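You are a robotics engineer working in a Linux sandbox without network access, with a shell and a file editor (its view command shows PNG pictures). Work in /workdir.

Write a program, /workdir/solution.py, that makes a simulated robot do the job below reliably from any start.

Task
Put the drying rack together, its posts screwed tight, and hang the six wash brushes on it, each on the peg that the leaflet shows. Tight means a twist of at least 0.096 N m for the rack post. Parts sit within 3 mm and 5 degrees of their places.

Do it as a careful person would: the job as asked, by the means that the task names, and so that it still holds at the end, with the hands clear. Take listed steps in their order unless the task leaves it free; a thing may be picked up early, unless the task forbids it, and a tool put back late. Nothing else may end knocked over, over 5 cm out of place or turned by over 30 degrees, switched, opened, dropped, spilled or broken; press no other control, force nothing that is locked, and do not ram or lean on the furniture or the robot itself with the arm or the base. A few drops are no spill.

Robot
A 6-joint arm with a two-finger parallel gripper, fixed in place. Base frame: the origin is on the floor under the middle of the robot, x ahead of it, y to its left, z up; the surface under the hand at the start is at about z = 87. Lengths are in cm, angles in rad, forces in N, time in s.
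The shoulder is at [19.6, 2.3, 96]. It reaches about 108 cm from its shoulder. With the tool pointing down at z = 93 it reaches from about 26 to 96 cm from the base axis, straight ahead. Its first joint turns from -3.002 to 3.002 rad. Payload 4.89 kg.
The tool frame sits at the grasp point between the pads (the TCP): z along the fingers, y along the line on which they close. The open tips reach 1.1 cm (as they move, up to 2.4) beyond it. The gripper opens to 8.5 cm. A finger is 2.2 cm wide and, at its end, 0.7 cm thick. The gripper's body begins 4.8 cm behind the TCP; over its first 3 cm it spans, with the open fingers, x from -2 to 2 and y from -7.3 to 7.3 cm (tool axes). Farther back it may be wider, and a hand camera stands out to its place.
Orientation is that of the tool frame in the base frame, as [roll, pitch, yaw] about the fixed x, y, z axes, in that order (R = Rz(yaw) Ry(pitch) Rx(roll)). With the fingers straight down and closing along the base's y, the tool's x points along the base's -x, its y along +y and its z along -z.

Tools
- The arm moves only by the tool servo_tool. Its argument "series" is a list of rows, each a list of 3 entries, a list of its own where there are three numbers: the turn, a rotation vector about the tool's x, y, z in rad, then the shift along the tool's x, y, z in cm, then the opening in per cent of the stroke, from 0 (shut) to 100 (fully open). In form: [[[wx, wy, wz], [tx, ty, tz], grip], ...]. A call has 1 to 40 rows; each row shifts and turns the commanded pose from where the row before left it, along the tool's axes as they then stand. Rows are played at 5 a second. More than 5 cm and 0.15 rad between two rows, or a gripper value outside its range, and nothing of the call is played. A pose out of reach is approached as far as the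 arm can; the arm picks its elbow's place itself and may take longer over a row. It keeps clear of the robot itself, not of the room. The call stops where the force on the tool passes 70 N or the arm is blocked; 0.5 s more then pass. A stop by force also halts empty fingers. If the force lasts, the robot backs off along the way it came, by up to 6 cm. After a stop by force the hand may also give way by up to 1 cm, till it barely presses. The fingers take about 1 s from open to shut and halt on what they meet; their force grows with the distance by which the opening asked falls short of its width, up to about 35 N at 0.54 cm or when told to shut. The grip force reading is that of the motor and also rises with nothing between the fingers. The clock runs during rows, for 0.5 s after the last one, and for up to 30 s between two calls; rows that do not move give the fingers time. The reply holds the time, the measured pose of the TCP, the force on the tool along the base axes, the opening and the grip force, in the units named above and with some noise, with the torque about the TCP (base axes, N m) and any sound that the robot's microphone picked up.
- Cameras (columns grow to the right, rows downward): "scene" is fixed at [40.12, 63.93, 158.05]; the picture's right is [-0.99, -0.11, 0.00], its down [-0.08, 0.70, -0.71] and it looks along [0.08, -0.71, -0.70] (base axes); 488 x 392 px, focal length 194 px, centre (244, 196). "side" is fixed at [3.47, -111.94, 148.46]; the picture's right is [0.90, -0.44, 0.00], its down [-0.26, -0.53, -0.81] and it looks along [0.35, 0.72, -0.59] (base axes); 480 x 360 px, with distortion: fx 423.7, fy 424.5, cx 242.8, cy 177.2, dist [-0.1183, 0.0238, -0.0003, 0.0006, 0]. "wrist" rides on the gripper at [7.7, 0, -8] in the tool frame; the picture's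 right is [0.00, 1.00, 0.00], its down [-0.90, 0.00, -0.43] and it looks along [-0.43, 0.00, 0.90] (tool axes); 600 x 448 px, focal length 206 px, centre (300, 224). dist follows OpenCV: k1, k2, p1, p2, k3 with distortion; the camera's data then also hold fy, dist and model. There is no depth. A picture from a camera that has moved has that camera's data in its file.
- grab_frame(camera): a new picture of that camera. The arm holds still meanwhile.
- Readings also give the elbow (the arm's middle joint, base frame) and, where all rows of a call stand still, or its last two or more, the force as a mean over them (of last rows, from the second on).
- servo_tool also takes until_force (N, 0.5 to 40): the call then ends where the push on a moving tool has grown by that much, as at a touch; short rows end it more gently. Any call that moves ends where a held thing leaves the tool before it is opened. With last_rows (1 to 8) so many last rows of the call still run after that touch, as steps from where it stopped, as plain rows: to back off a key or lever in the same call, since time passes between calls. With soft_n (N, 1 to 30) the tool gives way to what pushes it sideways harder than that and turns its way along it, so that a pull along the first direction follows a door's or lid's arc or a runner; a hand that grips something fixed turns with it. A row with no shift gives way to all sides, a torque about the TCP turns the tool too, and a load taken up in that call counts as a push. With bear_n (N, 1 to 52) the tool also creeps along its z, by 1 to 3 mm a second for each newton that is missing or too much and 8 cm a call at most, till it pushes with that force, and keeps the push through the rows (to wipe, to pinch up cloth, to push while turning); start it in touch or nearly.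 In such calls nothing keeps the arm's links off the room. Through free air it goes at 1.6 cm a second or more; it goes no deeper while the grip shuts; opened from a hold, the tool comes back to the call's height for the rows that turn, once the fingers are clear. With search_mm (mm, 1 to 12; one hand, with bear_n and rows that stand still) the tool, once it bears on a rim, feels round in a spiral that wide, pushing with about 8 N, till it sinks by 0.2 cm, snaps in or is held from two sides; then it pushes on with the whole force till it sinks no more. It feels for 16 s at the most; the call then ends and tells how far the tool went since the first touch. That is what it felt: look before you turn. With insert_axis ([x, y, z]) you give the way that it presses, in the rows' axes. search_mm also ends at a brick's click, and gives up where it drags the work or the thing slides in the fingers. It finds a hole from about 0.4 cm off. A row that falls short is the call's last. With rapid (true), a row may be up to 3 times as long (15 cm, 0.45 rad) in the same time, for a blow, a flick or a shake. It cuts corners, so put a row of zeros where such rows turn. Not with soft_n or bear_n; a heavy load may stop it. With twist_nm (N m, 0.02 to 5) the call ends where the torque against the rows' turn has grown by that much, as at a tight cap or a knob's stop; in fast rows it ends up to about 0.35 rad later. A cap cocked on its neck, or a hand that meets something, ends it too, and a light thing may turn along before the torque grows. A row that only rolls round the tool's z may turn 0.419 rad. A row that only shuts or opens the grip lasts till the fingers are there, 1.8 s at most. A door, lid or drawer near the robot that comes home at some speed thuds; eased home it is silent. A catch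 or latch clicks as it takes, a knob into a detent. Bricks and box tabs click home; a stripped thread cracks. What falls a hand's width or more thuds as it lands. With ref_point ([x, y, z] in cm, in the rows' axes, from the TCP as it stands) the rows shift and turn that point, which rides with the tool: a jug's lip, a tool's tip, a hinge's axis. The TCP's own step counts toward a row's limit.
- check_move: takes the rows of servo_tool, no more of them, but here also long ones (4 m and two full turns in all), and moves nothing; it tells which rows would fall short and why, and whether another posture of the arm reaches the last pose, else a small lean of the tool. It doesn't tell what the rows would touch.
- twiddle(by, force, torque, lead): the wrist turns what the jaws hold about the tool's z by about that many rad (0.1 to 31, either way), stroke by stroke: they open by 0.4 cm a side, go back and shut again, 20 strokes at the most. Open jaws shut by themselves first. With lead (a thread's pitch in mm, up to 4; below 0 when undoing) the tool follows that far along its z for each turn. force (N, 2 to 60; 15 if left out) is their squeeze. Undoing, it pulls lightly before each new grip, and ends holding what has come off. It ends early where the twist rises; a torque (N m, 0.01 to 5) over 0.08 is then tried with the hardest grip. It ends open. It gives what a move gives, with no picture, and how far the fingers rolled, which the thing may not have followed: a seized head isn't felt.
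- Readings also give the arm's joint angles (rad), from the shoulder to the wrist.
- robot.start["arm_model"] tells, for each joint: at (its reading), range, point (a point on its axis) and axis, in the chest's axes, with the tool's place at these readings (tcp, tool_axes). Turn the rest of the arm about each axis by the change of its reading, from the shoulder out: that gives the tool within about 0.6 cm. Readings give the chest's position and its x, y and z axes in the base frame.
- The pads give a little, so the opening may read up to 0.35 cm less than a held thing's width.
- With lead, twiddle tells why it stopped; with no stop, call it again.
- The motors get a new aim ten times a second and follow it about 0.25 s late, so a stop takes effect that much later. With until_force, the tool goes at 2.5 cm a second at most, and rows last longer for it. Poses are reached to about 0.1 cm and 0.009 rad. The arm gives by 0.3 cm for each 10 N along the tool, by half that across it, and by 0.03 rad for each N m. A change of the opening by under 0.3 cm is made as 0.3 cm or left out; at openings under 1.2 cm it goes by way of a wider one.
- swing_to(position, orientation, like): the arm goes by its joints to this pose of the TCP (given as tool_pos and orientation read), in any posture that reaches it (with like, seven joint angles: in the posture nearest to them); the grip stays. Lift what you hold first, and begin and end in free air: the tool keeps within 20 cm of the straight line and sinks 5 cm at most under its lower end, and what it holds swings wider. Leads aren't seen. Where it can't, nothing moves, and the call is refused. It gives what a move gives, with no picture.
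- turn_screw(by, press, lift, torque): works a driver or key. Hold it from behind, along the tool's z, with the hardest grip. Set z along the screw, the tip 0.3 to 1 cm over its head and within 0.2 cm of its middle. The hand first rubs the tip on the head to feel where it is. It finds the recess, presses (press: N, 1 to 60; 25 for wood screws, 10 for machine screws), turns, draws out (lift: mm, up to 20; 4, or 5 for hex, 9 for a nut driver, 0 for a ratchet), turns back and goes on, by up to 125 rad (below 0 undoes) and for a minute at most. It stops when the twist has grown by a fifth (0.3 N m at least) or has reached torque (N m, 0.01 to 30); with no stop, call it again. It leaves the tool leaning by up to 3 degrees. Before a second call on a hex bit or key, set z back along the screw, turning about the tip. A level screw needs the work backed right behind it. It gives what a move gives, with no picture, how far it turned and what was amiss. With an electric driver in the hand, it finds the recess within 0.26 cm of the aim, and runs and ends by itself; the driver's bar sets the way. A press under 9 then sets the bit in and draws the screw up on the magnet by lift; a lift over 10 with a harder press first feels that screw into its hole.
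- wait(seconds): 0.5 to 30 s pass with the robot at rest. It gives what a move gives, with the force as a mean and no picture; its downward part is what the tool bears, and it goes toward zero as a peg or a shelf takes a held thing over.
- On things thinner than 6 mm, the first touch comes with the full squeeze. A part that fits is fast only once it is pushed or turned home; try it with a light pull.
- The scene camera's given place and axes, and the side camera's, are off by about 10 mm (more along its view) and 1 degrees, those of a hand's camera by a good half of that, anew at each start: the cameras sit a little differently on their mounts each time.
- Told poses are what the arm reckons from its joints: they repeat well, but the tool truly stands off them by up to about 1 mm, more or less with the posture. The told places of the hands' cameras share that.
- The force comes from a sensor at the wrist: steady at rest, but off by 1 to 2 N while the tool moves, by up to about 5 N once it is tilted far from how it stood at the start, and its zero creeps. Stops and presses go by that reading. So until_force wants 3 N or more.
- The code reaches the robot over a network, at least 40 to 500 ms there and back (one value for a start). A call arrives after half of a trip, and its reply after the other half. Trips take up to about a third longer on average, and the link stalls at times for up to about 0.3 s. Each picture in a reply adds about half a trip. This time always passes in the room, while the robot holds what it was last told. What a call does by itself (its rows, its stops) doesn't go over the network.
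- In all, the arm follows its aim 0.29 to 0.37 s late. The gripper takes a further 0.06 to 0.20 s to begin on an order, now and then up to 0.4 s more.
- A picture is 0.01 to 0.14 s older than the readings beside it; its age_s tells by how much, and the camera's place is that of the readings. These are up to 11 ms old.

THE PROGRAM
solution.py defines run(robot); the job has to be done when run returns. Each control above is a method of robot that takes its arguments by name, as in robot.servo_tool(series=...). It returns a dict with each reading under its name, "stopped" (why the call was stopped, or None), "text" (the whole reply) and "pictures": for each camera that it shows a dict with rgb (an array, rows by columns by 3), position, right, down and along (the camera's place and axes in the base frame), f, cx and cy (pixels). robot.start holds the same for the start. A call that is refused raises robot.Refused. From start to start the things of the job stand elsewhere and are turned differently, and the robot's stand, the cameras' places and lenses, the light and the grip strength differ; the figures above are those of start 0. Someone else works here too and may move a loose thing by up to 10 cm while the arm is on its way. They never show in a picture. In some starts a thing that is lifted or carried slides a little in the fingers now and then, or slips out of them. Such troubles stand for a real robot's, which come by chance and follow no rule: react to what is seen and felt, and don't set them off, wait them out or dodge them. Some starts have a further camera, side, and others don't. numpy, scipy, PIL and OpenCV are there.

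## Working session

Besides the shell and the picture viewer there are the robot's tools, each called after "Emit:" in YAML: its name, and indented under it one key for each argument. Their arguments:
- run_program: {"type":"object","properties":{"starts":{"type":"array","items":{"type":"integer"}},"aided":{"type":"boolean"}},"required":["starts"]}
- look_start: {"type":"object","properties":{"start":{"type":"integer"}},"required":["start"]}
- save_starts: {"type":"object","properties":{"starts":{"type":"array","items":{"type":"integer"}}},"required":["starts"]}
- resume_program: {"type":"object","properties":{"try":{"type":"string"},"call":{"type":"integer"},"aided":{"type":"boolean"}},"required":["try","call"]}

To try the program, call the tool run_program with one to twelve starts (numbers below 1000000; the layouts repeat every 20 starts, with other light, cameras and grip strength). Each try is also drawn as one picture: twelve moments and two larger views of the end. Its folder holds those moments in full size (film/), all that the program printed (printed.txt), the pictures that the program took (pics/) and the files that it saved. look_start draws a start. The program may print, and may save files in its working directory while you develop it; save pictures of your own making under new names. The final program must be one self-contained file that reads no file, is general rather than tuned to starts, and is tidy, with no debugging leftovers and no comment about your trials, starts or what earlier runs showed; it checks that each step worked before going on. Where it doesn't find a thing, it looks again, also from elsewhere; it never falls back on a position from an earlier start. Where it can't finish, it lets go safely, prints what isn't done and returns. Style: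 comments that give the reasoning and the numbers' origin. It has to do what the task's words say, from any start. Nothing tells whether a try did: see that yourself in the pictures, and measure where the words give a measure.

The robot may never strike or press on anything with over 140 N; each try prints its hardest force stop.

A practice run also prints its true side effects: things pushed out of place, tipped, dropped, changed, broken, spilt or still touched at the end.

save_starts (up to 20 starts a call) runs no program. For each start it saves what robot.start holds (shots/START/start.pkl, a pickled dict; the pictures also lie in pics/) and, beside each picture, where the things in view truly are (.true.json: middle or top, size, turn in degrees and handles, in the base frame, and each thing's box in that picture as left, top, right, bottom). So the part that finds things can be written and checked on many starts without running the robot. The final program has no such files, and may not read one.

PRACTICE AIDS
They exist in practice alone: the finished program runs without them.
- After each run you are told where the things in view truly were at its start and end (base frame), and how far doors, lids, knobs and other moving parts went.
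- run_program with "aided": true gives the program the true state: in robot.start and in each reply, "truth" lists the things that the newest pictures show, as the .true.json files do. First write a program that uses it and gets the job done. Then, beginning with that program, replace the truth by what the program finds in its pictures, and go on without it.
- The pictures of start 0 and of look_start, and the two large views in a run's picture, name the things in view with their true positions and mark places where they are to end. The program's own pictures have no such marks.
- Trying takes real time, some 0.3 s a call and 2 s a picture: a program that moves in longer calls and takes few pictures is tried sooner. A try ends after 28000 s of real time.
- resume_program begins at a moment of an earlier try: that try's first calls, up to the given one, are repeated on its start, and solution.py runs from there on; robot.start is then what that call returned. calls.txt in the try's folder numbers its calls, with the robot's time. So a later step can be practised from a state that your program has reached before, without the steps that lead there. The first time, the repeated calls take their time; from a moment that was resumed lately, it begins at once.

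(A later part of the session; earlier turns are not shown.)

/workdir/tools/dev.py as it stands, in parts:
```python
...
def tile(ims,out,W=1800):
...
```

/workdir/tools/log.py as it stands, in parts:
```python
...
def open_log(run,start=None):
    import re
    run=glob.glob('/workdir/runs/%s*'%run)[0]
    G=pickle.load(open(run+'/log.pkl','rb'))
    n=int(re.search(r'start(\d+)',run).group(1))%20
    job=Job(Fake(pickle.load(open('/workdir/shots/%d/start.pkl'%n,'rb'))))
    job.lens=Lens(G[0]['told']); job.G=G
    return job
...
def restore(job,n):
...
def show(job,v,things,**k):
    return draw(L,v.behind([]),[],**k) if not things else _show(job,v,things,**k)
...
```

```bash
cd /workdir && sed -n '/#133 view 46/,/== red brush/p' runs/017_start5/printed.txt | grep -v "fit .* brush\|fit holder" | cut -c1-165 | sed -n 6,200p | grep -v "servo.*\] w [0-9.]*  $"
```

```text
      fit dish v[45, 46] s0.64 l0.84 n366 step [ 0.01   0.074  0.171 -0.    -0.    -0.001] mid [ 41.389 -57.909  89.656]
      fit dish v[45, 46] s0.91 l0.85 n462 step [ 0.003  0.007 -0.002  0.007  0.002  0.001] mid [ 41.463 -57.917  89.483]
      fit post v[41, 42] s0.74 l0.78 n206 step [-0.061 -0.134 -0.    -0.    -0.    -0.   ] mid [ 42.19  -35.269  97.54 ]
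      fit post v[41, 42] s0.00 l0.00 n0 step [-0.  0.  0.  0.  0.  0.] mid [ 42.857 -28.762  97.54 ]
      fit dish v[41, 42] s0.76 l0.96 n448 step [-0.041  0.035 -0.    -0.    -0.    -0.001] mid [ 31.001 -71.373  87.77 ]
      fit dish v[41, 42] s0.87 l0.96 n396 step [-0.014  0.009  0.002 -0.     0.    -0.001] mid [ 41.454 -57.935  89.486]
      fit rail v[41, 42] s0.67 l0.90 n1155 step [-0.005 -0.009 -0.    -0.     0.    -0.002] mid [ 22.267 -60.874  87.74 ]
    #136 view 47
      fit dish v[47] s0.83 l0.88 n207 step [ 0.097  0.001 -0.001  0.    -0.     0.   ] mid [ 41.466 -57.825  89.486]
    #142 view 48
      fit dish v[48] s0.70 l0.85 n160 step [-0.029  0.056  0.041  0.004  0.002  0.002] mid [ 41.168 -58.004  90.673]
      fit dish v[48] s0.70 l0.85 n158 step [ 0.009  0.059  0.057  0.01  -0.001  0.001] mid [ 41.172 -57.968  90.688]
      fit base v[48] s0.67 l0.91 n201 step [ 0.054 -0.085 -0.    -0.     0.     0.004] mid [ 42.557 -63.873  88.571]
      offset [ 0.015 -0.007  1.519]
      offset [ 0.045 -0.014  1.619]
      offset [ 0.045 -0.014  1.619]
    #145 servo t324 12 {'until_force': 4.0} [41.21, -54.77, 91.87] F [-0.3, 0.1, 0.2] w 4.0 stopped in row 11: the force on the tool changed by as much as was ask 
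      offset [ 0.048 -0.013  0.322]
    #146 servo t334 8 {'bear_n': 10, 'search_mm': 4} [41.07, -54.64, 91.54] F [0.2, 0.5, -0.3] w 4.0 stopped in row 8: it sank and bears again, or is held from two s
      offset [-0.14  -0.145 -0.07 ]
    #149 view 49
      fit base v[49] s0.70 l0.98 n337 step [-0.1   -0.139 -0.    -0.     0.     0.01 ] mid [ 42.423 -63.766  88.571]
      fit dish v[49] s0.84 l0.87 n205 step [ 0.062  0.021  0.     0.    -0.     0.002] mid [ 40.938 -57.975  89.051]
== right dish #149 cpu 47
    #151 view 50
      fit dish v[50] s0.83 l0.86 n223 step [-0.069  0.042 -0.    -0.    -0.    -0.001] mid [ 30.994 -71.401  87.77 ]
    #157 view 51
      fit dish v[51] s0.70 l0.63 n188 step [ 0.063 -0.096  0.05   0.001 -0.011  0.002] mid [ 40.644 -69.423  90.76 ]
      fit dish v[51] s0.70 l0.63 n188 step [ 0.07  -0.096  0.06   0.003 -0.012  0.002] mid [ 40.646 -69.418  90.77 ]
      fit base v[51] s0.88 l0.54 n104 step [-0.057 -0.01  -0.    -0.     0.    -0.001] mid [ 42.415 -63.708  88.571]
      offset [0.005 0.07  1.619]
      offset [-0.074 -0.087  1.609]
      offset [0.002 0.046 1.609]
    #161 servo t356 12 {'until_force': 4.0} [40.49, -69.5, 91.41] F [-0.4, -0.1, 0.7] w 4.0 stopped in row 11: the force on the tool changed by as much as was ask 
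      offset [0.017 0.01  0.099]
      offset [0.017 0.01  0.099]
    #164 view 52
      fit base v[52] s0.81 l0.75 n185 step [ 0.006  0.025 -0.    -0.     0.     0.   ] mid [ 42.439 -63.716  88.571]
      fit dish v[52] s0.79 l0.85 n222 step [ 0.033 -0.02   0.    -0.    -0.     0.009] mid [ 40.519 -69.486  89.051]
== draw the base near #164 cpu 48
== right post #164 cpu 48
    #167 view 53
      fit post v[53] s0.70 l0.60 n238 step [-0.061 -0.021  0.    -0.    -0.    -0.003] mid [ 42.19  -35.155  97.54 ]
    #173 view 54
      fit post v[54] s0.71 l0.88 n178 step [ 0.087 -0.026  0.065 -0.003  0.001  0.   ] mid [ 44.442 -71.363 100.594]
      fit post v[54] s0.73 l0.89 n179 step [ 0.089 -0.026  0.095 -0.004  0.003  0.001] mid [ 44.42  -71.372 100.624]
      fit base v[54] s0.89 l0.77 n215 step [-0.017  0.005 -0.    -0.    -0.    -0.   ] mid [ 42.444 -63.699  88.571]
      offset [-0.044 -0.04   2.274]
      offset [-0.025 -0.019  2.154]
      offset [-0.025 -0.019  2.154]
    #176 servo t388 14 {'until_force': 4.0} [44.61, -71.4, 104.37] F [0.3, 0.3, 0.4] w 1.96 stopped in row 10: the force on the tool changed by as much as was ask 
      offset [0.033 0.023 0.474]
      offset [0.033 0.023 0.474]
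    #179 twidd t456 0 {'by': 31, 'force': 25, 'torque': 0.15, 'lead': 1.0} [44.67, -71.46, 104.15] F [-0.4, 0.9, -0.5] w 2.95  [('fingers rolled', '20.071'), ('strok
    #180 twidd t491 0 {'by': 31, 'force': 25, 'torque': 0.15, 'lead': 1.0} [44.62, -71.42, 104.15] F [0.0, 1.1, -0.9] w 2.95 the twist at the wrist rose to the torqu
    #184 view 55
      fit base v[55] s0.76 l0.62 n246 step [-0.011  0.039  0.     0.    -0.    -0.001] mid [ 42.483 -63.689  88.571]
      fit post v[55] s0.75 l0.94 n241 step [-0.079 -0.146 -0.     0.    -0.    -0.   ] mid [ 44.472 -71.285  98.321]
== left post #184 cpu 49
    #186 view 56
      fit post v[56] s0.72 l0.65 n233 step [-0.006 -0.013  0.     0.    -0.     0.001] mid [ 42.851 -28.775  97.54 ]
    #192 view 57
      fit post v[57] s0.75 l0.86 n181 step [ 0.079 -0.01   0.053  0.001  0.     0.   ] mid [ 45.013 -56.169 100.573]
      fit post v[57] s0.76 l0.86 n181 step [ 0.082 -0.01   0.07   0.001  0.001  0.001] mid [ 44.997 -56.167 100.589]
      fit base v[57] s0.65 l0.88 n464 step [-0.016 -0.089 -0.    -0.    -0.     0.007] mid [ 42.395 -63.67   88.571]
      offset [ 0.086 -0.095  2.222]
      offset [-0.036 -0.028  2.172]
      offset [-0.036 -0.028  2.172]
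    #195 servo t526 14 {'until_force': 4.0} [45.11, -56.04, 105.21] F [0.3, 0.2, 0.1] w 1.99 stopped in row 7: the force on the tool changed by as much as was aske 
      offset [-0.109  0.07   1.272]
    #196 servo t534 8 {'bear_n': 10, 'search_mm': 4} [45.24, -56.34, 104.38] F [0.2, 1.2, 0.3] w 1.96 stopped in row 8: it sank and bears again, or is held from two 
      offset [0.158 0.449 0.444]
    #199 twidd t602 0 {'by': 31, 'force': 25, 'torque': 0.15, 'lead': 1.0} [45.37, -56.33, 104.31] F [-0.1, 0.6, -0.3] w 2.95  [('fingers rolled', '19.548'), ('strok
    #200 twidd t638 0 {'by': 31, 'force': 25, 'torque': 0.15, 'lead': 1.0} [45.34, -56.31, 104.23] F [-0.1, 0.1, -0.7] w 2.95 the twist at the wrist rose to the torq
    #204 view 58
      fit base v[58] s0.64 l0.73 n561 step [ 0.108  0.177  0.    -0.     0.    -0.014] mid [ 42.569 -63.783  88.571]
      fit post v[58] s0.76 l0.80 n245 step [-0.059 -0.122 -0.     0.    -0.    -0.   ] mid [ 45.164 -56.226  98.321]
== rail #204 cpu 50
    #207 view 59
      fit rail v[59] s0.74 l0.88 n443 step [ 0.017  0.008 -0.    -0.    -0.    -0.   ] mid [ 22.246 -60.854  87.74 ]
    #214 view 60
      fit rail v[60] s0.28 l0.38 n335 step [-0.101 -0.005 -0.012  0.001 -0.002 -0.002] mid [ 39.427 -63.486 109.359]
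      fit rail v[60] s0.85 l0.40 n339 step [ 0.004 -0.076 -0.667 -0.016 -0.008 -0.002] mid [ 39.364 -63.583 108.73 ]
      fit base v[60] s0.68 l0.61 n277 step [ 0.004 -0.019 -0.     0.     0.    -0.004] mid [ 42.549 -63.786  88.571]
    #216 view 61
      fit rail v[61] s0.77 l0.39 n339 step [ 0.003 -0.001  0.001 -0.001  0.    -0.   ] mid [ 43.418 -63.755 109.316]
      fit rail v[61] s0.77 l0.39 n339 step [ 0.003 -0.003 -0.002 -0.002  0.001  0.   ] mid [ 43.417 -63.755 109.316]
      fit base v[61] s0.98 l0.90 n68 step [ 0.036  0.022  0.     0.    -0.    -0.   ] mid [ 42.569 -63.823  88.571]
      offset [-0.087 -0.03   2.793]
      offset [0.021 0.005 2.843]
      offset [0.021 0.005 2.843]
    #219 servo t676 18 {'until_force': 4.0} [44.97, -64.06, 109.13] F [-0.4, 0.6, 0.7] w 2.4 stopped in row 17: the force on the tool changed by as much as was ask 
      offset [ 0.041  0.009 -0.067]
      offset [ 0.041  0.009 -0.067]
    #222 view 62
      fit base v[62] s0.25 l0.19 n556 step [-0.058 -0.007 -0.     0.    -0.     0.002] mid [ 42.565 -63.765  88.571]
      fit rail v[62] s0.66 l0.49 n397 step [ 0.028  0.051 -0.    -0.    -0.    -0.001] mid [ 43.468 -63.892 106.621]
== red brush #222 cpu 51
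```

```bash
cd /workdir && grep -v "fit .* brush\|fit holder" runs/017_start16/printed.txt | cut -c1-165 | sed -n '1,12p;/== turn the base/,/== right dish/p' | grep -v "fit post\|fit rail"
```

```text
== find the desk #0 cpu 0
    #1 servo t3 11  [27.08, -43.18, 118.01] F [-1.0, -0.1, -0.2] w 8.52  
    #2 view 0
      sight_base  cpu 0.9 [[ 51.7 -15.6  88.1] s0.17 l0.60 n223]
    #3 servo t8 9  [45.12, -27.79, 118.0] F [-0.2, -0.3, -0.5] w 8.52  
    #4 view 1
      sight_base  cpu 0.9 [[ 70.8 -63.5  86.2] s0.34 l0.16 n254]
    #5 servo t13 17  [7.99, -45.96, 117.96] F [-0.6, 0.9, -1.2] w 8.52  [('out of reach, approached as far as the arm can', "row 15 (row 15: the arm would meet the r
find the desk: the arm did not get through: it fell 4.7 cm short
    #6 servo t14 2  [8.05, -47.92, 117.98] F [0.2, 0.8, -0.9] w 8.52  
    #7 view 2
      sight_base  cpu 1.0 [[ 21.8 -87.   89.6] s0.46 l0.47 n354]
== turn the base #33 cpu 32
    #34 servo t103 2  [50.81, -53.22, 117.69] F [-0.8, 0.5, -1.5] w 2.44  
    #35 servo t106 11  [59.89, -69.51, 94.49] F [-0.2, 0.9, -0.3] w 2.44  
    #36 view 16
      fit base v[16] s0.74 l0.90 n491 step [ 0.028 -0.004  0.    -0.    -0.    -0.001] mid [ 58.751 -69.699  88.375]
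    #37 servo t109 3  [59.91, -69.59, 93.55] F [-0.4, -0.7, -0.5] w 2.44  
    #38 servo t112 8 {'until_force': 6.0} [59.87, -69.58, 90.59] F [-0.6, -0.3, 1.1] w 2.44  
    #39 servo t114 2  [59.88, -69.57, 90.63] F [-0.3, 0.2, 2.2] w 0.48  
    #40 servo t116 7  [59.99, -69.62, 94.24] F [-0.1, 0.0, -12.4] w 0.48  
    #41 servo t125 40  [54.78, -68.13, 100.3] F [-0.4, 0.3, -11.0] w 0.48  
    #42 servo t129 12  [54.81, -68.15, 94.25] F [-0.2, 0.4, -10.2] w 0.48  
    #43 servo t133 16 {'until_force': 12.0} [54.77, -68.11, 90.64] F [-0.7, 0.9, -9.6] w 0.48 stopped in row 16: the force on the tool changed by as much as was ask 
    #44 servo t135 2  [54.77, -68.11, 90.64] F [0.0, 0.2, -1.2] w 2.48  
    #45 servo t138 6  [54.76, -68.12, 94.59] F [0.2, -0.3, -1.6] w 2.48  
    #46 servo t143 20  [57.22, -69.74, 100.34] F [-0.9, 0.0, -1.6] w 2.48  
    #47 view 17
      fit base v[17] s0.80 l0.86 n389 step [-0.011 -0.011  0.     0.    -0.     0.001] mid [ 55.899 -68.087  88.375]
== left dish #47 cpu 35
    #48 servo t145 2  [57.22, -69.74, 100.33] F [-0.8, -0.2, -1.9] w 5.4  
    #49 servo t148 9  [47.91, -54.09, 94.85] F [0.7, -0.4, -0.4] w 5.4  
    #50 view 18
      fit dish v[18] s0.69 l0.87 n192 step [-0.313  0.109  0.     0.     0.    -0.012] mid [ 47.334 -56.846  87.605]
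    #51 servo t150 3  [47.92, -54.4, 93.85] F [-0.5, -0.1, -0.9] w 5.4  
    #52 servo t153 10 {'until_force': 6.0} [47.94, -54.38, 90.89] F [-0.4, 0.1, 0.3] w 5.4 stopped in row 10: the force on the tool changed by as much as was ask 
left dish: the fingers met something 1.0 cm before the dish
    #53 servo t156 6  [47.94, -54.37, 95.86] F [-0.6, -0.1, -1.7] w 5.4  
    #54 servo t158 8  [48.57, -58.3, 111.81] F [-0.7, 0.6, -2.2] w 5.4  
    #55 view 19
    #56 servo t162 10  [54.17, -56.42, 110.96] F [-0.6, 0.3, -1.4] w 5.4  
    #57 view 20
      fit dish v[19, 20] s0.76 l0.93 n375 step [ 0.032 -0.009  0.467 -0.01  -0.     0.003] mid [ 47.342 -56.816  88.072]
    #58 servo t165 5  [53.92, -57.69, 100.2] F [-0.2, 0.7, -1.2] w 5.4  
    #59 view 21
    #60 servo t169 15  [46.28, -63.41, 100.26] F [0.2, 0.5, -1.1] w 5.4  
    #61 view 22
      fit dish v[19, 20, 21, 22] s0.77 l0.88 n737 step [-0.029  0.008 -0.281  0.005 -0.001 -0.   ] mid [ 47.334 -56.845  87.791]
      fit dish v[21, 22] s0.82 l0.83 n363 step [ 0.002  0.002 -0.043 -0.001 -0.006 -0.   ] mid [ 47.331 -56.848  87.748]
      fit dish v[21, 22] s0.82 l0.83 n364 step [ 0.     0.006 -0.044 -0.    -0.     0.   ] mid [ 47.328 -56.843  87.747]
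      fit dish v[21, 22] s0.81 l0.83 n363 step [ 0.     0.003 -0.034 -0.    -0.002  0.   ] mid [ 47.331 -56.846  87.757]
      fit dish v[19, 20] s0.73 l0.93 n373 step [ 0.04  -0.025  0.    -0.    -0.    -0.001] mid [ 47.361 -56.809  87.747]
      fit dish v[19, 20] s0.55 l0.91 n395 step [-0.008 -0.211 -0.    -0.    -0.    -0.001] mid [ 47.955 -73.094  87.605]
    #62 servo t173 3  [46.24, -61.71, 94.96] F [0.6, -0.5, -0.2] w 5.4  
    #63 view 23
      fit dish v[23] s0.76 l0.68 n183 step [ 0.035 -0.039  0.    -0.    -0.    -0.002] mid [ 47.373 -56.816  87.747]
    #64 servo t175 3  [46.36, -61.31, 94.03] F [0.3, -0.4, -0.5] w 5.4  
    #65 servo t178 10 {'until_force': 6.0} [46.64, -60.03, 90.31] F [0.2, -0.2, 0.1] w 5.4  
    #66 servo t181 2  [46.63, -60.03, 90.33] F [0.2, -0.3, -0.2] w 4.0  
    #67 servo t183 4  [46.62, -60.0, 92.3] F [0.5, 0.1, -1.6] w 4.0  
    #68 servo t186 8  [53.97, -65.66, 93.03] F [-0.3, 0.1, -1.5] w 4.0  
    #69 view 24
      fit dish v[24] s0.76 l0.65 n214 step [ 0.013  0.043  0.037 -0.001 -0.029 -0.002] mid [ 53.844 -62.362  90.501]
      fit dish v[24] s0.76 l0.65 n214 step [ 0.008  0.05   0.048 -0.004 -0.039 -0.006] mid [ 53.836 -62.375  90.512]
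      fit base v[24] s0.66 l0.64 n106 step [-0.058  0.029  0.     0.     0.    -0.001] mid [ 55.926 -68.027  88.375]
    #70 servo t188 2  [54.09, -65.55, 93.05] F [0.8, -0.3, -1.2] w 4.0  
    #71 view 25
      fit dish v[25] s0.72 l0.63 n213 step [ 0.012  0.001  0.025 -0.001 -0.005 -0.001] mid [ 53.972 -62.333  90.434]
      fit dish v[25] s0.72 l0.63 n214 step [ 0.012 -0.007  0.03  -0.005 -0.006 -0.001] mid [ 53.976 -62.334  90.438]
      fit base v[25] s0.62 l0.62 n106 step [0.038 0.027 0.    0.    0.    0.001] mid [ 55.955 -68.064  88.375]
    #72 servo t190 2  [54.09, -65.54, 93.08] F [0.2, -0.1, -1.5] w 4.0  
      offset [-0.025 -0.053  1.613]
      offset [-0.025 -0.053  1.613]
      offset [-0.025 -0.053  1.613]
    #73 servo t193 12 {'until_force': 4.0} [54.08, -65.57, 91.6] F [0.8, 1.1, 1.3] w 4.0 stopped in row 11: the force on the tool changed by as much as was ask 
      offset [-0.002 -0.074  0.14 ]
      offset [-0.002 -0.074  0.14 ]
    #74 servo t195 2  [54.08, -65.58, 91.59] F [0.7, 0.7, 0.3] w 5.4  
    #75 servo t197 7  [54.08, -66.39, 94.64] F [0.6, -0.2, -1.2] w 5.4  [('out of reach, approached as far as the arm can', 'row 5 (row 5: joint 3 at its end (1 is a
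left dish: the arm did not get through: it fell 1.9 cm short
    #76 servo t200 7  [55.06, -63.8, 111.87] F [-1.0, -0.8, -1.0] w 5.4  
    #77 view 26
    #78 servo t203 10  [57.65, -57.93, 111.27] F [-1.1, 0.1, -1.4] w 5.4  
    #79 view 27
      fit dish v[26, 27] s0.73 l0.94 n356 step [0.063 0.002 0.378 0.002 0.007 0.004] mid [ 53.946 -62.28   89.373]
    #80 servo t206 5  [58.95, -60.98, 102.28] F [-0.8, 0.3, -1.0] w 5.4  
    #81 view 28
    #82 servo t211 15  [51.55, -66.89, 102.26] F [-0.2, 0.6, -0.4] w 5.4  
    #83 view 29
      fit dish v[26, 27, 28, 29] s0.74 l0.91 n784 step [-0.033  0.021 -0.217  0.012 -0.002  0.   ] mid [ 53.936 -62.314  89.155]
      fit dish v[28, 29] s0.77 l0.87 n434 step [-0.004  0.011 -0.022 -0.001  0.001 -0.001] mid [ 53.924 -62.317  89.134]
      fit dish v[28, 29] s0.75 l0.87 n531 step [-0.002  0.042 -0.009 -0.    -0.    -0.001] mid [ 53.894 -62.318  89.146]
      fit dish v[28, 29] s0.77 l0.87 n432 step [-0.002  0.012 -0.015 -0.    -0.    -0.001] mid [ 53.923 -62.317  89.14 ]
      fit dish v[26, 27] s0.75 l0.94 n356 step [ 0.024 -0.085  0.    -0.     0.     0.002] mid [ 53.978 -62.29   89.146]
      fit dish v[26, 27] s0.65 l0.94 n356 step [ 0.163 -0.173 -0.    -0.    -0.    -0.002] mid [ 47.887 -72.932  87.605]
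    #84 servo t219 30  [53.87, -62.35, 96.45] F [-0.3, -0.5, -0.4] w 5.4  
    #85 view 30
      fit dish v[30] s0.78 l0.84 n179 step [-0.089 -0.007  0.     0.     0.     0.   ] mid [ 53.905 -62.406  89.146]
    #86 servo t222 3  [53.91, -62.73, 95.45] F [-0.7, 0.5, -1.0] w 5.4  
    #87 servo t224 9 {'until_force': 6.0} [53.93, -64.1, 91.72] F [-1.0, 0.5, -1.2] w 5.4  
    #88 servo t227 2  [53.98, -64.14, 91.72] F [-1.4, 0.8, -1.4] w 4.0  
    #89 servo t229 4  [53.99, -64.15, 93.71] F [-0.9, -0.2, -1.8] w 4.0  
    #90 servo t230 2  [54.09, -64.06, 93.03] F [-1.6, -0.1, -1.2] w 4.0  
    #91 view 31
      fit dish v[31] s0.59 l0.61 n147 step [-0.051  0.033  0.038  0.001 -0.002  0.002] mid [ 53.988 -62.373  90.499]
      fit dish v[31] s0.52 l0.64 n187 step [-0.317 -0.087 -0.859 -0.006 -0.027 -0.004] mid [ 54.114 -62.653  89.601]
      fit base v[31] s0.87 l0.90 n178 step [-0.006 -0.096 -0.    -0.     0.     0.002] mid [ 55.858 -68.062  88.375]
    #92 servo t233 2  [53.99, -64.05, 93.05] F [-1.0, 0.8, -2.2] w 4.0  
      offset [ 0.028 -0.033  1.66 ]
    #93 servo t234 2  [54.03, -63.94, 92.96] F [-0.8, 0.0, -1.2] w 4.0  
      offset [-0.08   0.012  1.57 ]
    #94 servo t236 2  [54.0, -64.04, 92.94] F [-0.6, 0.3, -1.7] w 4.0  
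      offset [ 0.019 -0.022  1.55 ]
    #95 servo t238 11 {'until_force': 4.0} [54.01, -64.07, 91.74] F [-1.4, 0.3, -0.4] w 4.0 stopped in row 10: the force on the tool changed by as much as was ask 
      offset [ 0.053 -0.005  0.348]
    #96 servo t256 8 {'bear_n': 10, 'search_mm': 4} [53.9, -64.05, 91.38] F [1.4, 0.7, 7.4] w 4.0  [('the tool went since the first touch', '[-0.11, 0.03, -0.35]')]
      offset [ 0.051 -0.086 -0.023]
    #97 servo t258 2  [53.9, -64.05, 91.39] F [-0.7, 0.7, -1.0] w 5.4  
    #98 servo t261 7  [53.75, -62.33, 95.54] F [-1.8, 0.0, -1.9] w 5.4  
    #99 view 32
      fit base v[32] s0.78 l0.90 n273 step [-0.094 -0.124 -0.    -0.     0.    -0.005] mid [ 55.73  -67.973  88.375]
      fit dish v[32] s0.52 l0.85 n179 step [-0.284 -0.066 -0.     0.     0.    -0.006] mid [ 53.737 -61.96   88.855]
left dish: the dish is not seen in its place
    #100 servo t267 23  [54.91, -63.38, 111.82] F [-0.7, 0.1, -1.2] w 5.4  
    #101 view 33
    #102 servo t271 10  [57.47, -57.47, 111.22] F [-1.2, -0.3, -1.4] w 5.4  
    #103 view 34
      fit dish v[33, 34] s0.74 l0.94 n356 step [ 0.211  0.081  0.478 -0.005 -0.001  0.   ] mid [ 53.828 -62.168  89.333]
    #104 servo t274 5  [58.83, -60.93, 102.17] F [-1.5, 0.7, -0.4] w 5.4  
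    #105 view 35
    #106 servo t278 15  [51.38, -66.79, 102.17] F [0.5, 0.2, -0.4] w 5.4  
    #107 view 36
      fit dish v[33, 34, 35, 36] s0.72 l0.90 n885 step [ 0.063 -0.012 -0.158  0.005  0.015  0.001] mid [ 53.814 -62.244  89.175]
      fit dish v[35, 36] s0.76 l0.87 n530 step [-0.011 -0.017  0.053  0.014  0.012  0.003] mid [ 53.785 -62.245  89.227]
      fit dish v[35, 36] s0.76 l0.87 n531 step [-0.001 -0.021 -0.046  0.     0.    -0.004] mid [ 53.794 -62.244  89.129]
      fit dish v[35, 36] s0.76 l0.87 n530 step [-0.002 -0.02   0.01   0.004  0.002  0.001] mid [ 53.791 -62.245  89.185]
      fit dish v[33, 34] s0.74 l0.94 n356 step [-0.014  0.069  0.     0.    -0.     0.004] mid [ 53.862 -62.229  89.129]
      fit dish v[33, 34] s0.68 l0.94 n356 step [-0.032 -0.162 -0.    -0.    -0.    -0.001] mid [ 47.911 -73.125  87.605]
== right dish #107 cpu 40
```

```bash
cd /workdir/tools && cat > t21.py <<'E'
from log import *
job=open_log('017_start16'); ims=[]
for n in (18,):
    v=restore(job,n); print(v.hand); print([(t['name'],t['centre'],t['yaw']) for t in v.truth])
    ims.append(show(job,v,[job.dishes[0]],k=2,crop=False))
tile(ims,'../my/s.png')
E
python3 t21.py; sed -n '12,60p' ../runs/017_start16/printed.txt | cut -c1-170
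```

```text
[[  0.201   0.98   -0.001  47.91 ]
 [  0.98   -0.201  -0.001 -54.09 ]
 [ -0.001  -0.001  -1.     94.85 ]
 [  0.      0.      0.      1.   ]]
      sight_base  cpu 1.0 [[ 21.8 -87.   89.6] s0.46 l0.47 n354]
    #8 servo t19 9  [30.83, -41.0, 118.01] F [0.1, 0.1, -0.8] w 8.52  
    #9 view 3
      sight_base  cpu 1.1 [[ 60.3 -70.2  85.3] s0.59 l0.93 n375]
    #10 servo t22 3  [35.32, -37.94, 118.01] F [-0.3, -0.8, -1.1] w 8.52  
    #11 view 4
      sight_base  cpu 0.8 [[ 60.  -70.1  85.8] s0.68 l0.75 n407]
    #12 servo t28 14  [55.34, -68.25, 112.03] F [-0.4, -0.4, -0.6] w 8.52  
    #13 view 5
    #14 servo t32 15  [55.79, -65.59, 111.65] F [-0.7, -0.7, -1.0] w 8.52  
    #15 view 6
    #16 servo t40 28  [52.61, -67.73, 111.62] F [-0.3, -0.1, -1.7] w 8.52  
    #17 view 7
      sight_base  cpu 0.6 [[ 59.  -69.9  86.5] s0.86 l0.96 n282]
      sight_base  cpu 0.6 [[ 58.9 -69.5  86.4] s0.68 l0.96 n327]
      sight_base  cpu 0.6 [[ 58.7 -70.   86.5] s0.82 l0.98 n372]
    #18 servo t46 17  [58.35, -67.76, 107.52] F [-0.3, -0.1, -1.1] w 8.52  
    #19 view 8
      sight_base  cpu 0.7 [[ 58.7 -69.8  86.5] s0.83 l0.96 n381]
    #20 servo t52 14  [53.22, -74.33, 97.81] F [0.0, 0.2, -0.8] w 8.52  
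    #21 view 9
    #22 servo t58 22  [60.46, -68.85, 97.79] F [-0.6, -0.3, -1.7] w 8.52  
    #23 view 10
      sight_base  cpu 0.7 [[ 58.8 -69.7  86.7] s0.90 l0.84 n345]
      sight_base  cpu 0.6 [[ 58.7 -69.7  86.7] s0.85 l0.95 n348]
    #24 servo t62 6  [62.46, -68.93, 96.54] F [-0.5, 0.4, -1.9] w 8.52  
    #25 view 11
      sight_base  cpu 0.8 [[ 58.7 -69.7  86.7] s0.90 l0.97 n393]
    #26 servo t67 9  [56.7, -71.36, 100.48] F [0.3, -0.4, -0.9] w 8.52  
    #27 view 12
      sight_base  cpu 0.8 [[ 58.8 -69.7  86.8] s0.72 l0.85 n440]
   mount [-0.166 -0.295 -0.466 -0.007 -0.003  0.015] desk [ 58.751 -69.727  86.775] -82.00410779554534
== survey #27 cpu 13
    #28 servo t72 11  [45.98, -63.75, 117.13] F [-0.2, 0.7, -1.3] w 8.52  
    #29 view 13
    #30 servo t76 8  [47.79, -44.95, 117.71] F [-0.6, -0.6, -1.0] w 8.52  
    #31 view 14
    #32 servo t79 10  [50.81, -53.23, 117.69] F [-0.5, 0.5, -1.6] w 8.52  
    #33 view 15
      spot post cpu 0.9 [[ 55.5 -48.   88. ] s0.62 l0.87 n692] [[ 56.1 -41.7  88. ] s0.55 l0.83 n709] [[ 66.4 -44.8  88. ] s0.28 l0.69 n529]
      spot post cpu 0.9 [[ 56.1 -41.7  88. ] s0.55 l0.83 n709] [[ 66.4 -44.8  88. ] s0.28 l0.69 n529] [[ 70.3 -48.8  88. ] s0.19 l0.14 n610]
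      spot holder cpu 1.0 [[ 55.8 -44.8  86.8] s0.74 l0.86 n246] [[ 42.2 -38.1  86.8] s0.49 l0.75 n464] [[ 42.5 -34.   86.8] s0.38 l0.88 n422]
      spot dish cpu 1.6 [[ 47.5 -56.6  86.8] s0.59 l0.93 n586] [[ 47.7 -73.1  86.8] s0.56 l0.92 n642] [[ 72.1 -47.4  86.8] s0.37 l0.74 n522]
      spot dish cpu 1.4 [[ 47.7 -73.1  86.8] s0.56 l0.92 n642] [[ 72.1 -47.4  86.8] s0.37 l0.74 n522] [[ 75.5 -47.4  86.8] s0.34 l0.71 n609]
      spot rail cpu 2.7 [[ 39.3 -68.9  86.8] s0.61 l0.88 n1279] [[ 39.8 -72.6  86.8] s0.43 l0.88 n1311] [[ 38.6 -65.1  86.8] s0.40 l0.85 n1242]
      spot red brush cpu 1.4 [[ 47.7 -39.2  88.3] s0.68 l0.94 n536] [[ 39.  -38.5  88.3] s0.34 l0.89 n561] [[ 16.8 -38.8  88.3] s0.30 l0.04 n66]
      spot yellow brush cpu 1.4 [[ 48.5 -26.8  88.3] s0.75 l0.92 n323] [[ 40.2 -26.2  88.3] s0.28 l0.87 n349] [[ 47.6 -47.3  88.3] s0.54 l0.05 n682]
      spot green brush cpu 1.4 [[ 47.2 -47.3  88.3] s0.72 l0.95 n645] [[ 39.2 -46.8  88.3] s0.36 l0.88 n643] [[ 47.4 -43.2  88.3] s0.40 l0.07 n632]
      spot blue brush cpu 2.1 [[ 48.2 -31.   88.3] s0.65 l0.95 n371] [[ 40.6 -30.3  88.3] s0.32 l0.89 n388] [[ 47.4 -43.2  88.3] s0.47 l0.08 n610]Traceback (most recent call last):
  File "/workdir/tools/t21.py", line 4, in <module>
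    v=restore(job,n); print(v.hand); print([(t['name'],t['centre'],t['yaw']) for t in v.truth])
                                                                   ~^^^^^^^
KeyError: 'yaw'
```

View /workdir/my/s.png

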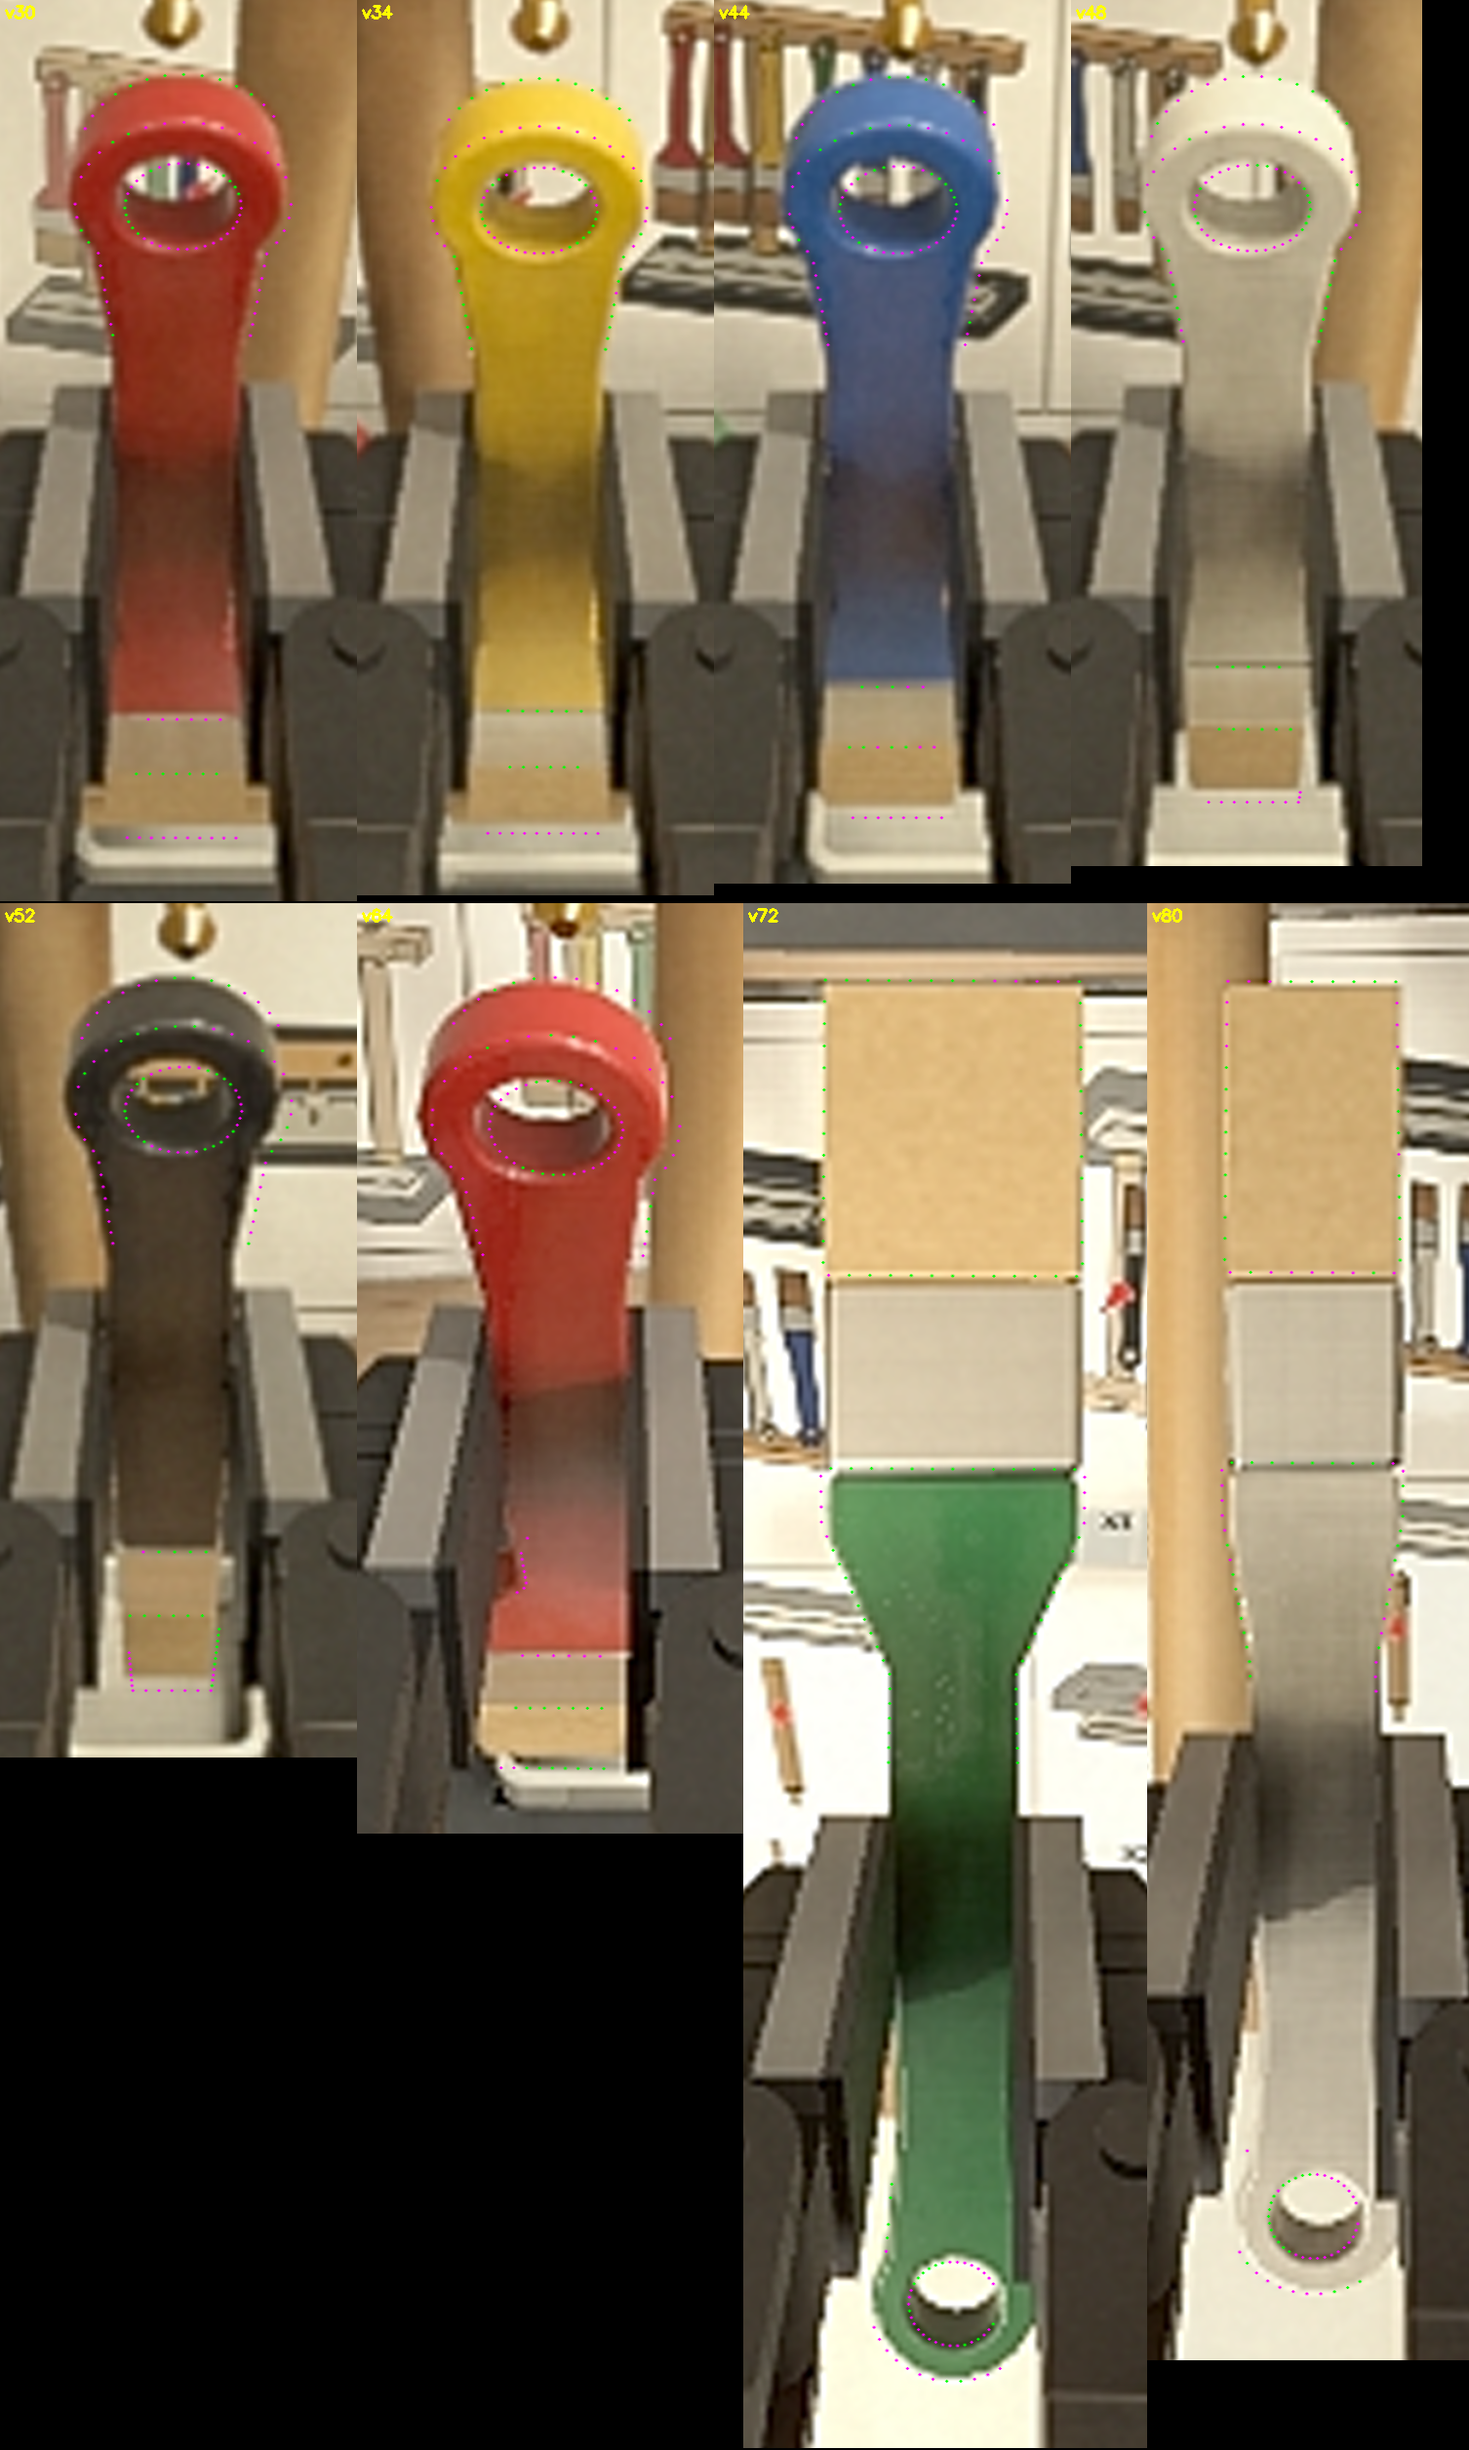

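```bash
cd /workdir/tools && sed -i "s/t\['yaw'\]/t.get('yaw')/" t21.py && python3 t21.py && python3 -c "
import cv2; im=cv2.imread('../my/s.png'); print(im.shape)"; grep -n "^ *5[0-4]" ../runs/017_start16/calls.txt | cut -c1-400
```

```text
[[  0.201   0.98   -0.001  47.91 ]
 [  0.98   -0.201  -0.001 -54.09 ]
 [ -0.001  -0.001  -1.     94.85 ]
 [  0.      0.      0.      1.   ]]
[('drying rack base', [55.9, -68.1, 88.6], -88.0), ('drip dish', [47.4, -56.9, 87.8], -102.0), ('drip dish', [47.6, -73.2, 87.8], -80.0), ('peg rail', [37.7, -69.2, 87.8], -81.0), ('red wash brush', [41.1, -38.8, 88.5], -94.0), ('yellow wash brush', [42.1, -26.5, 88.5], -94.0), ('green wash brush', [41.0, -47.0, 88.5], -94.0), ('blue wash brush', [42.2, -30.7, 88.5], -94.0), ('white wash brush', [41.6, -42.9, 88.5], -94.0), ('black wash brush', [42.4, -34.8, 88.5], -94.0), ('rack post', [56.2, -41.7, 97.6], -95.0), ('rack post', [55.6, -48.1, 97.6], -95.0), ('post holder', [55.9, -44.9, 88.1], -95.0), ('brush rest', [42.4, -36.8, 87.6], -94.0), ('art cupboard drawer', [52.7, -60.0, 73.9], None), ('drying rack leaflet', [77.0, -66.9, 100.3], -90.0)]
(898, 1200, 3)
50:50 148.7 s grab_frame
51:51 150.5 s servo_tool
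52:52 153.3 s servo_tool
53:53 155.6 s servo_tool
54:54 158.3 s servo_tool
```

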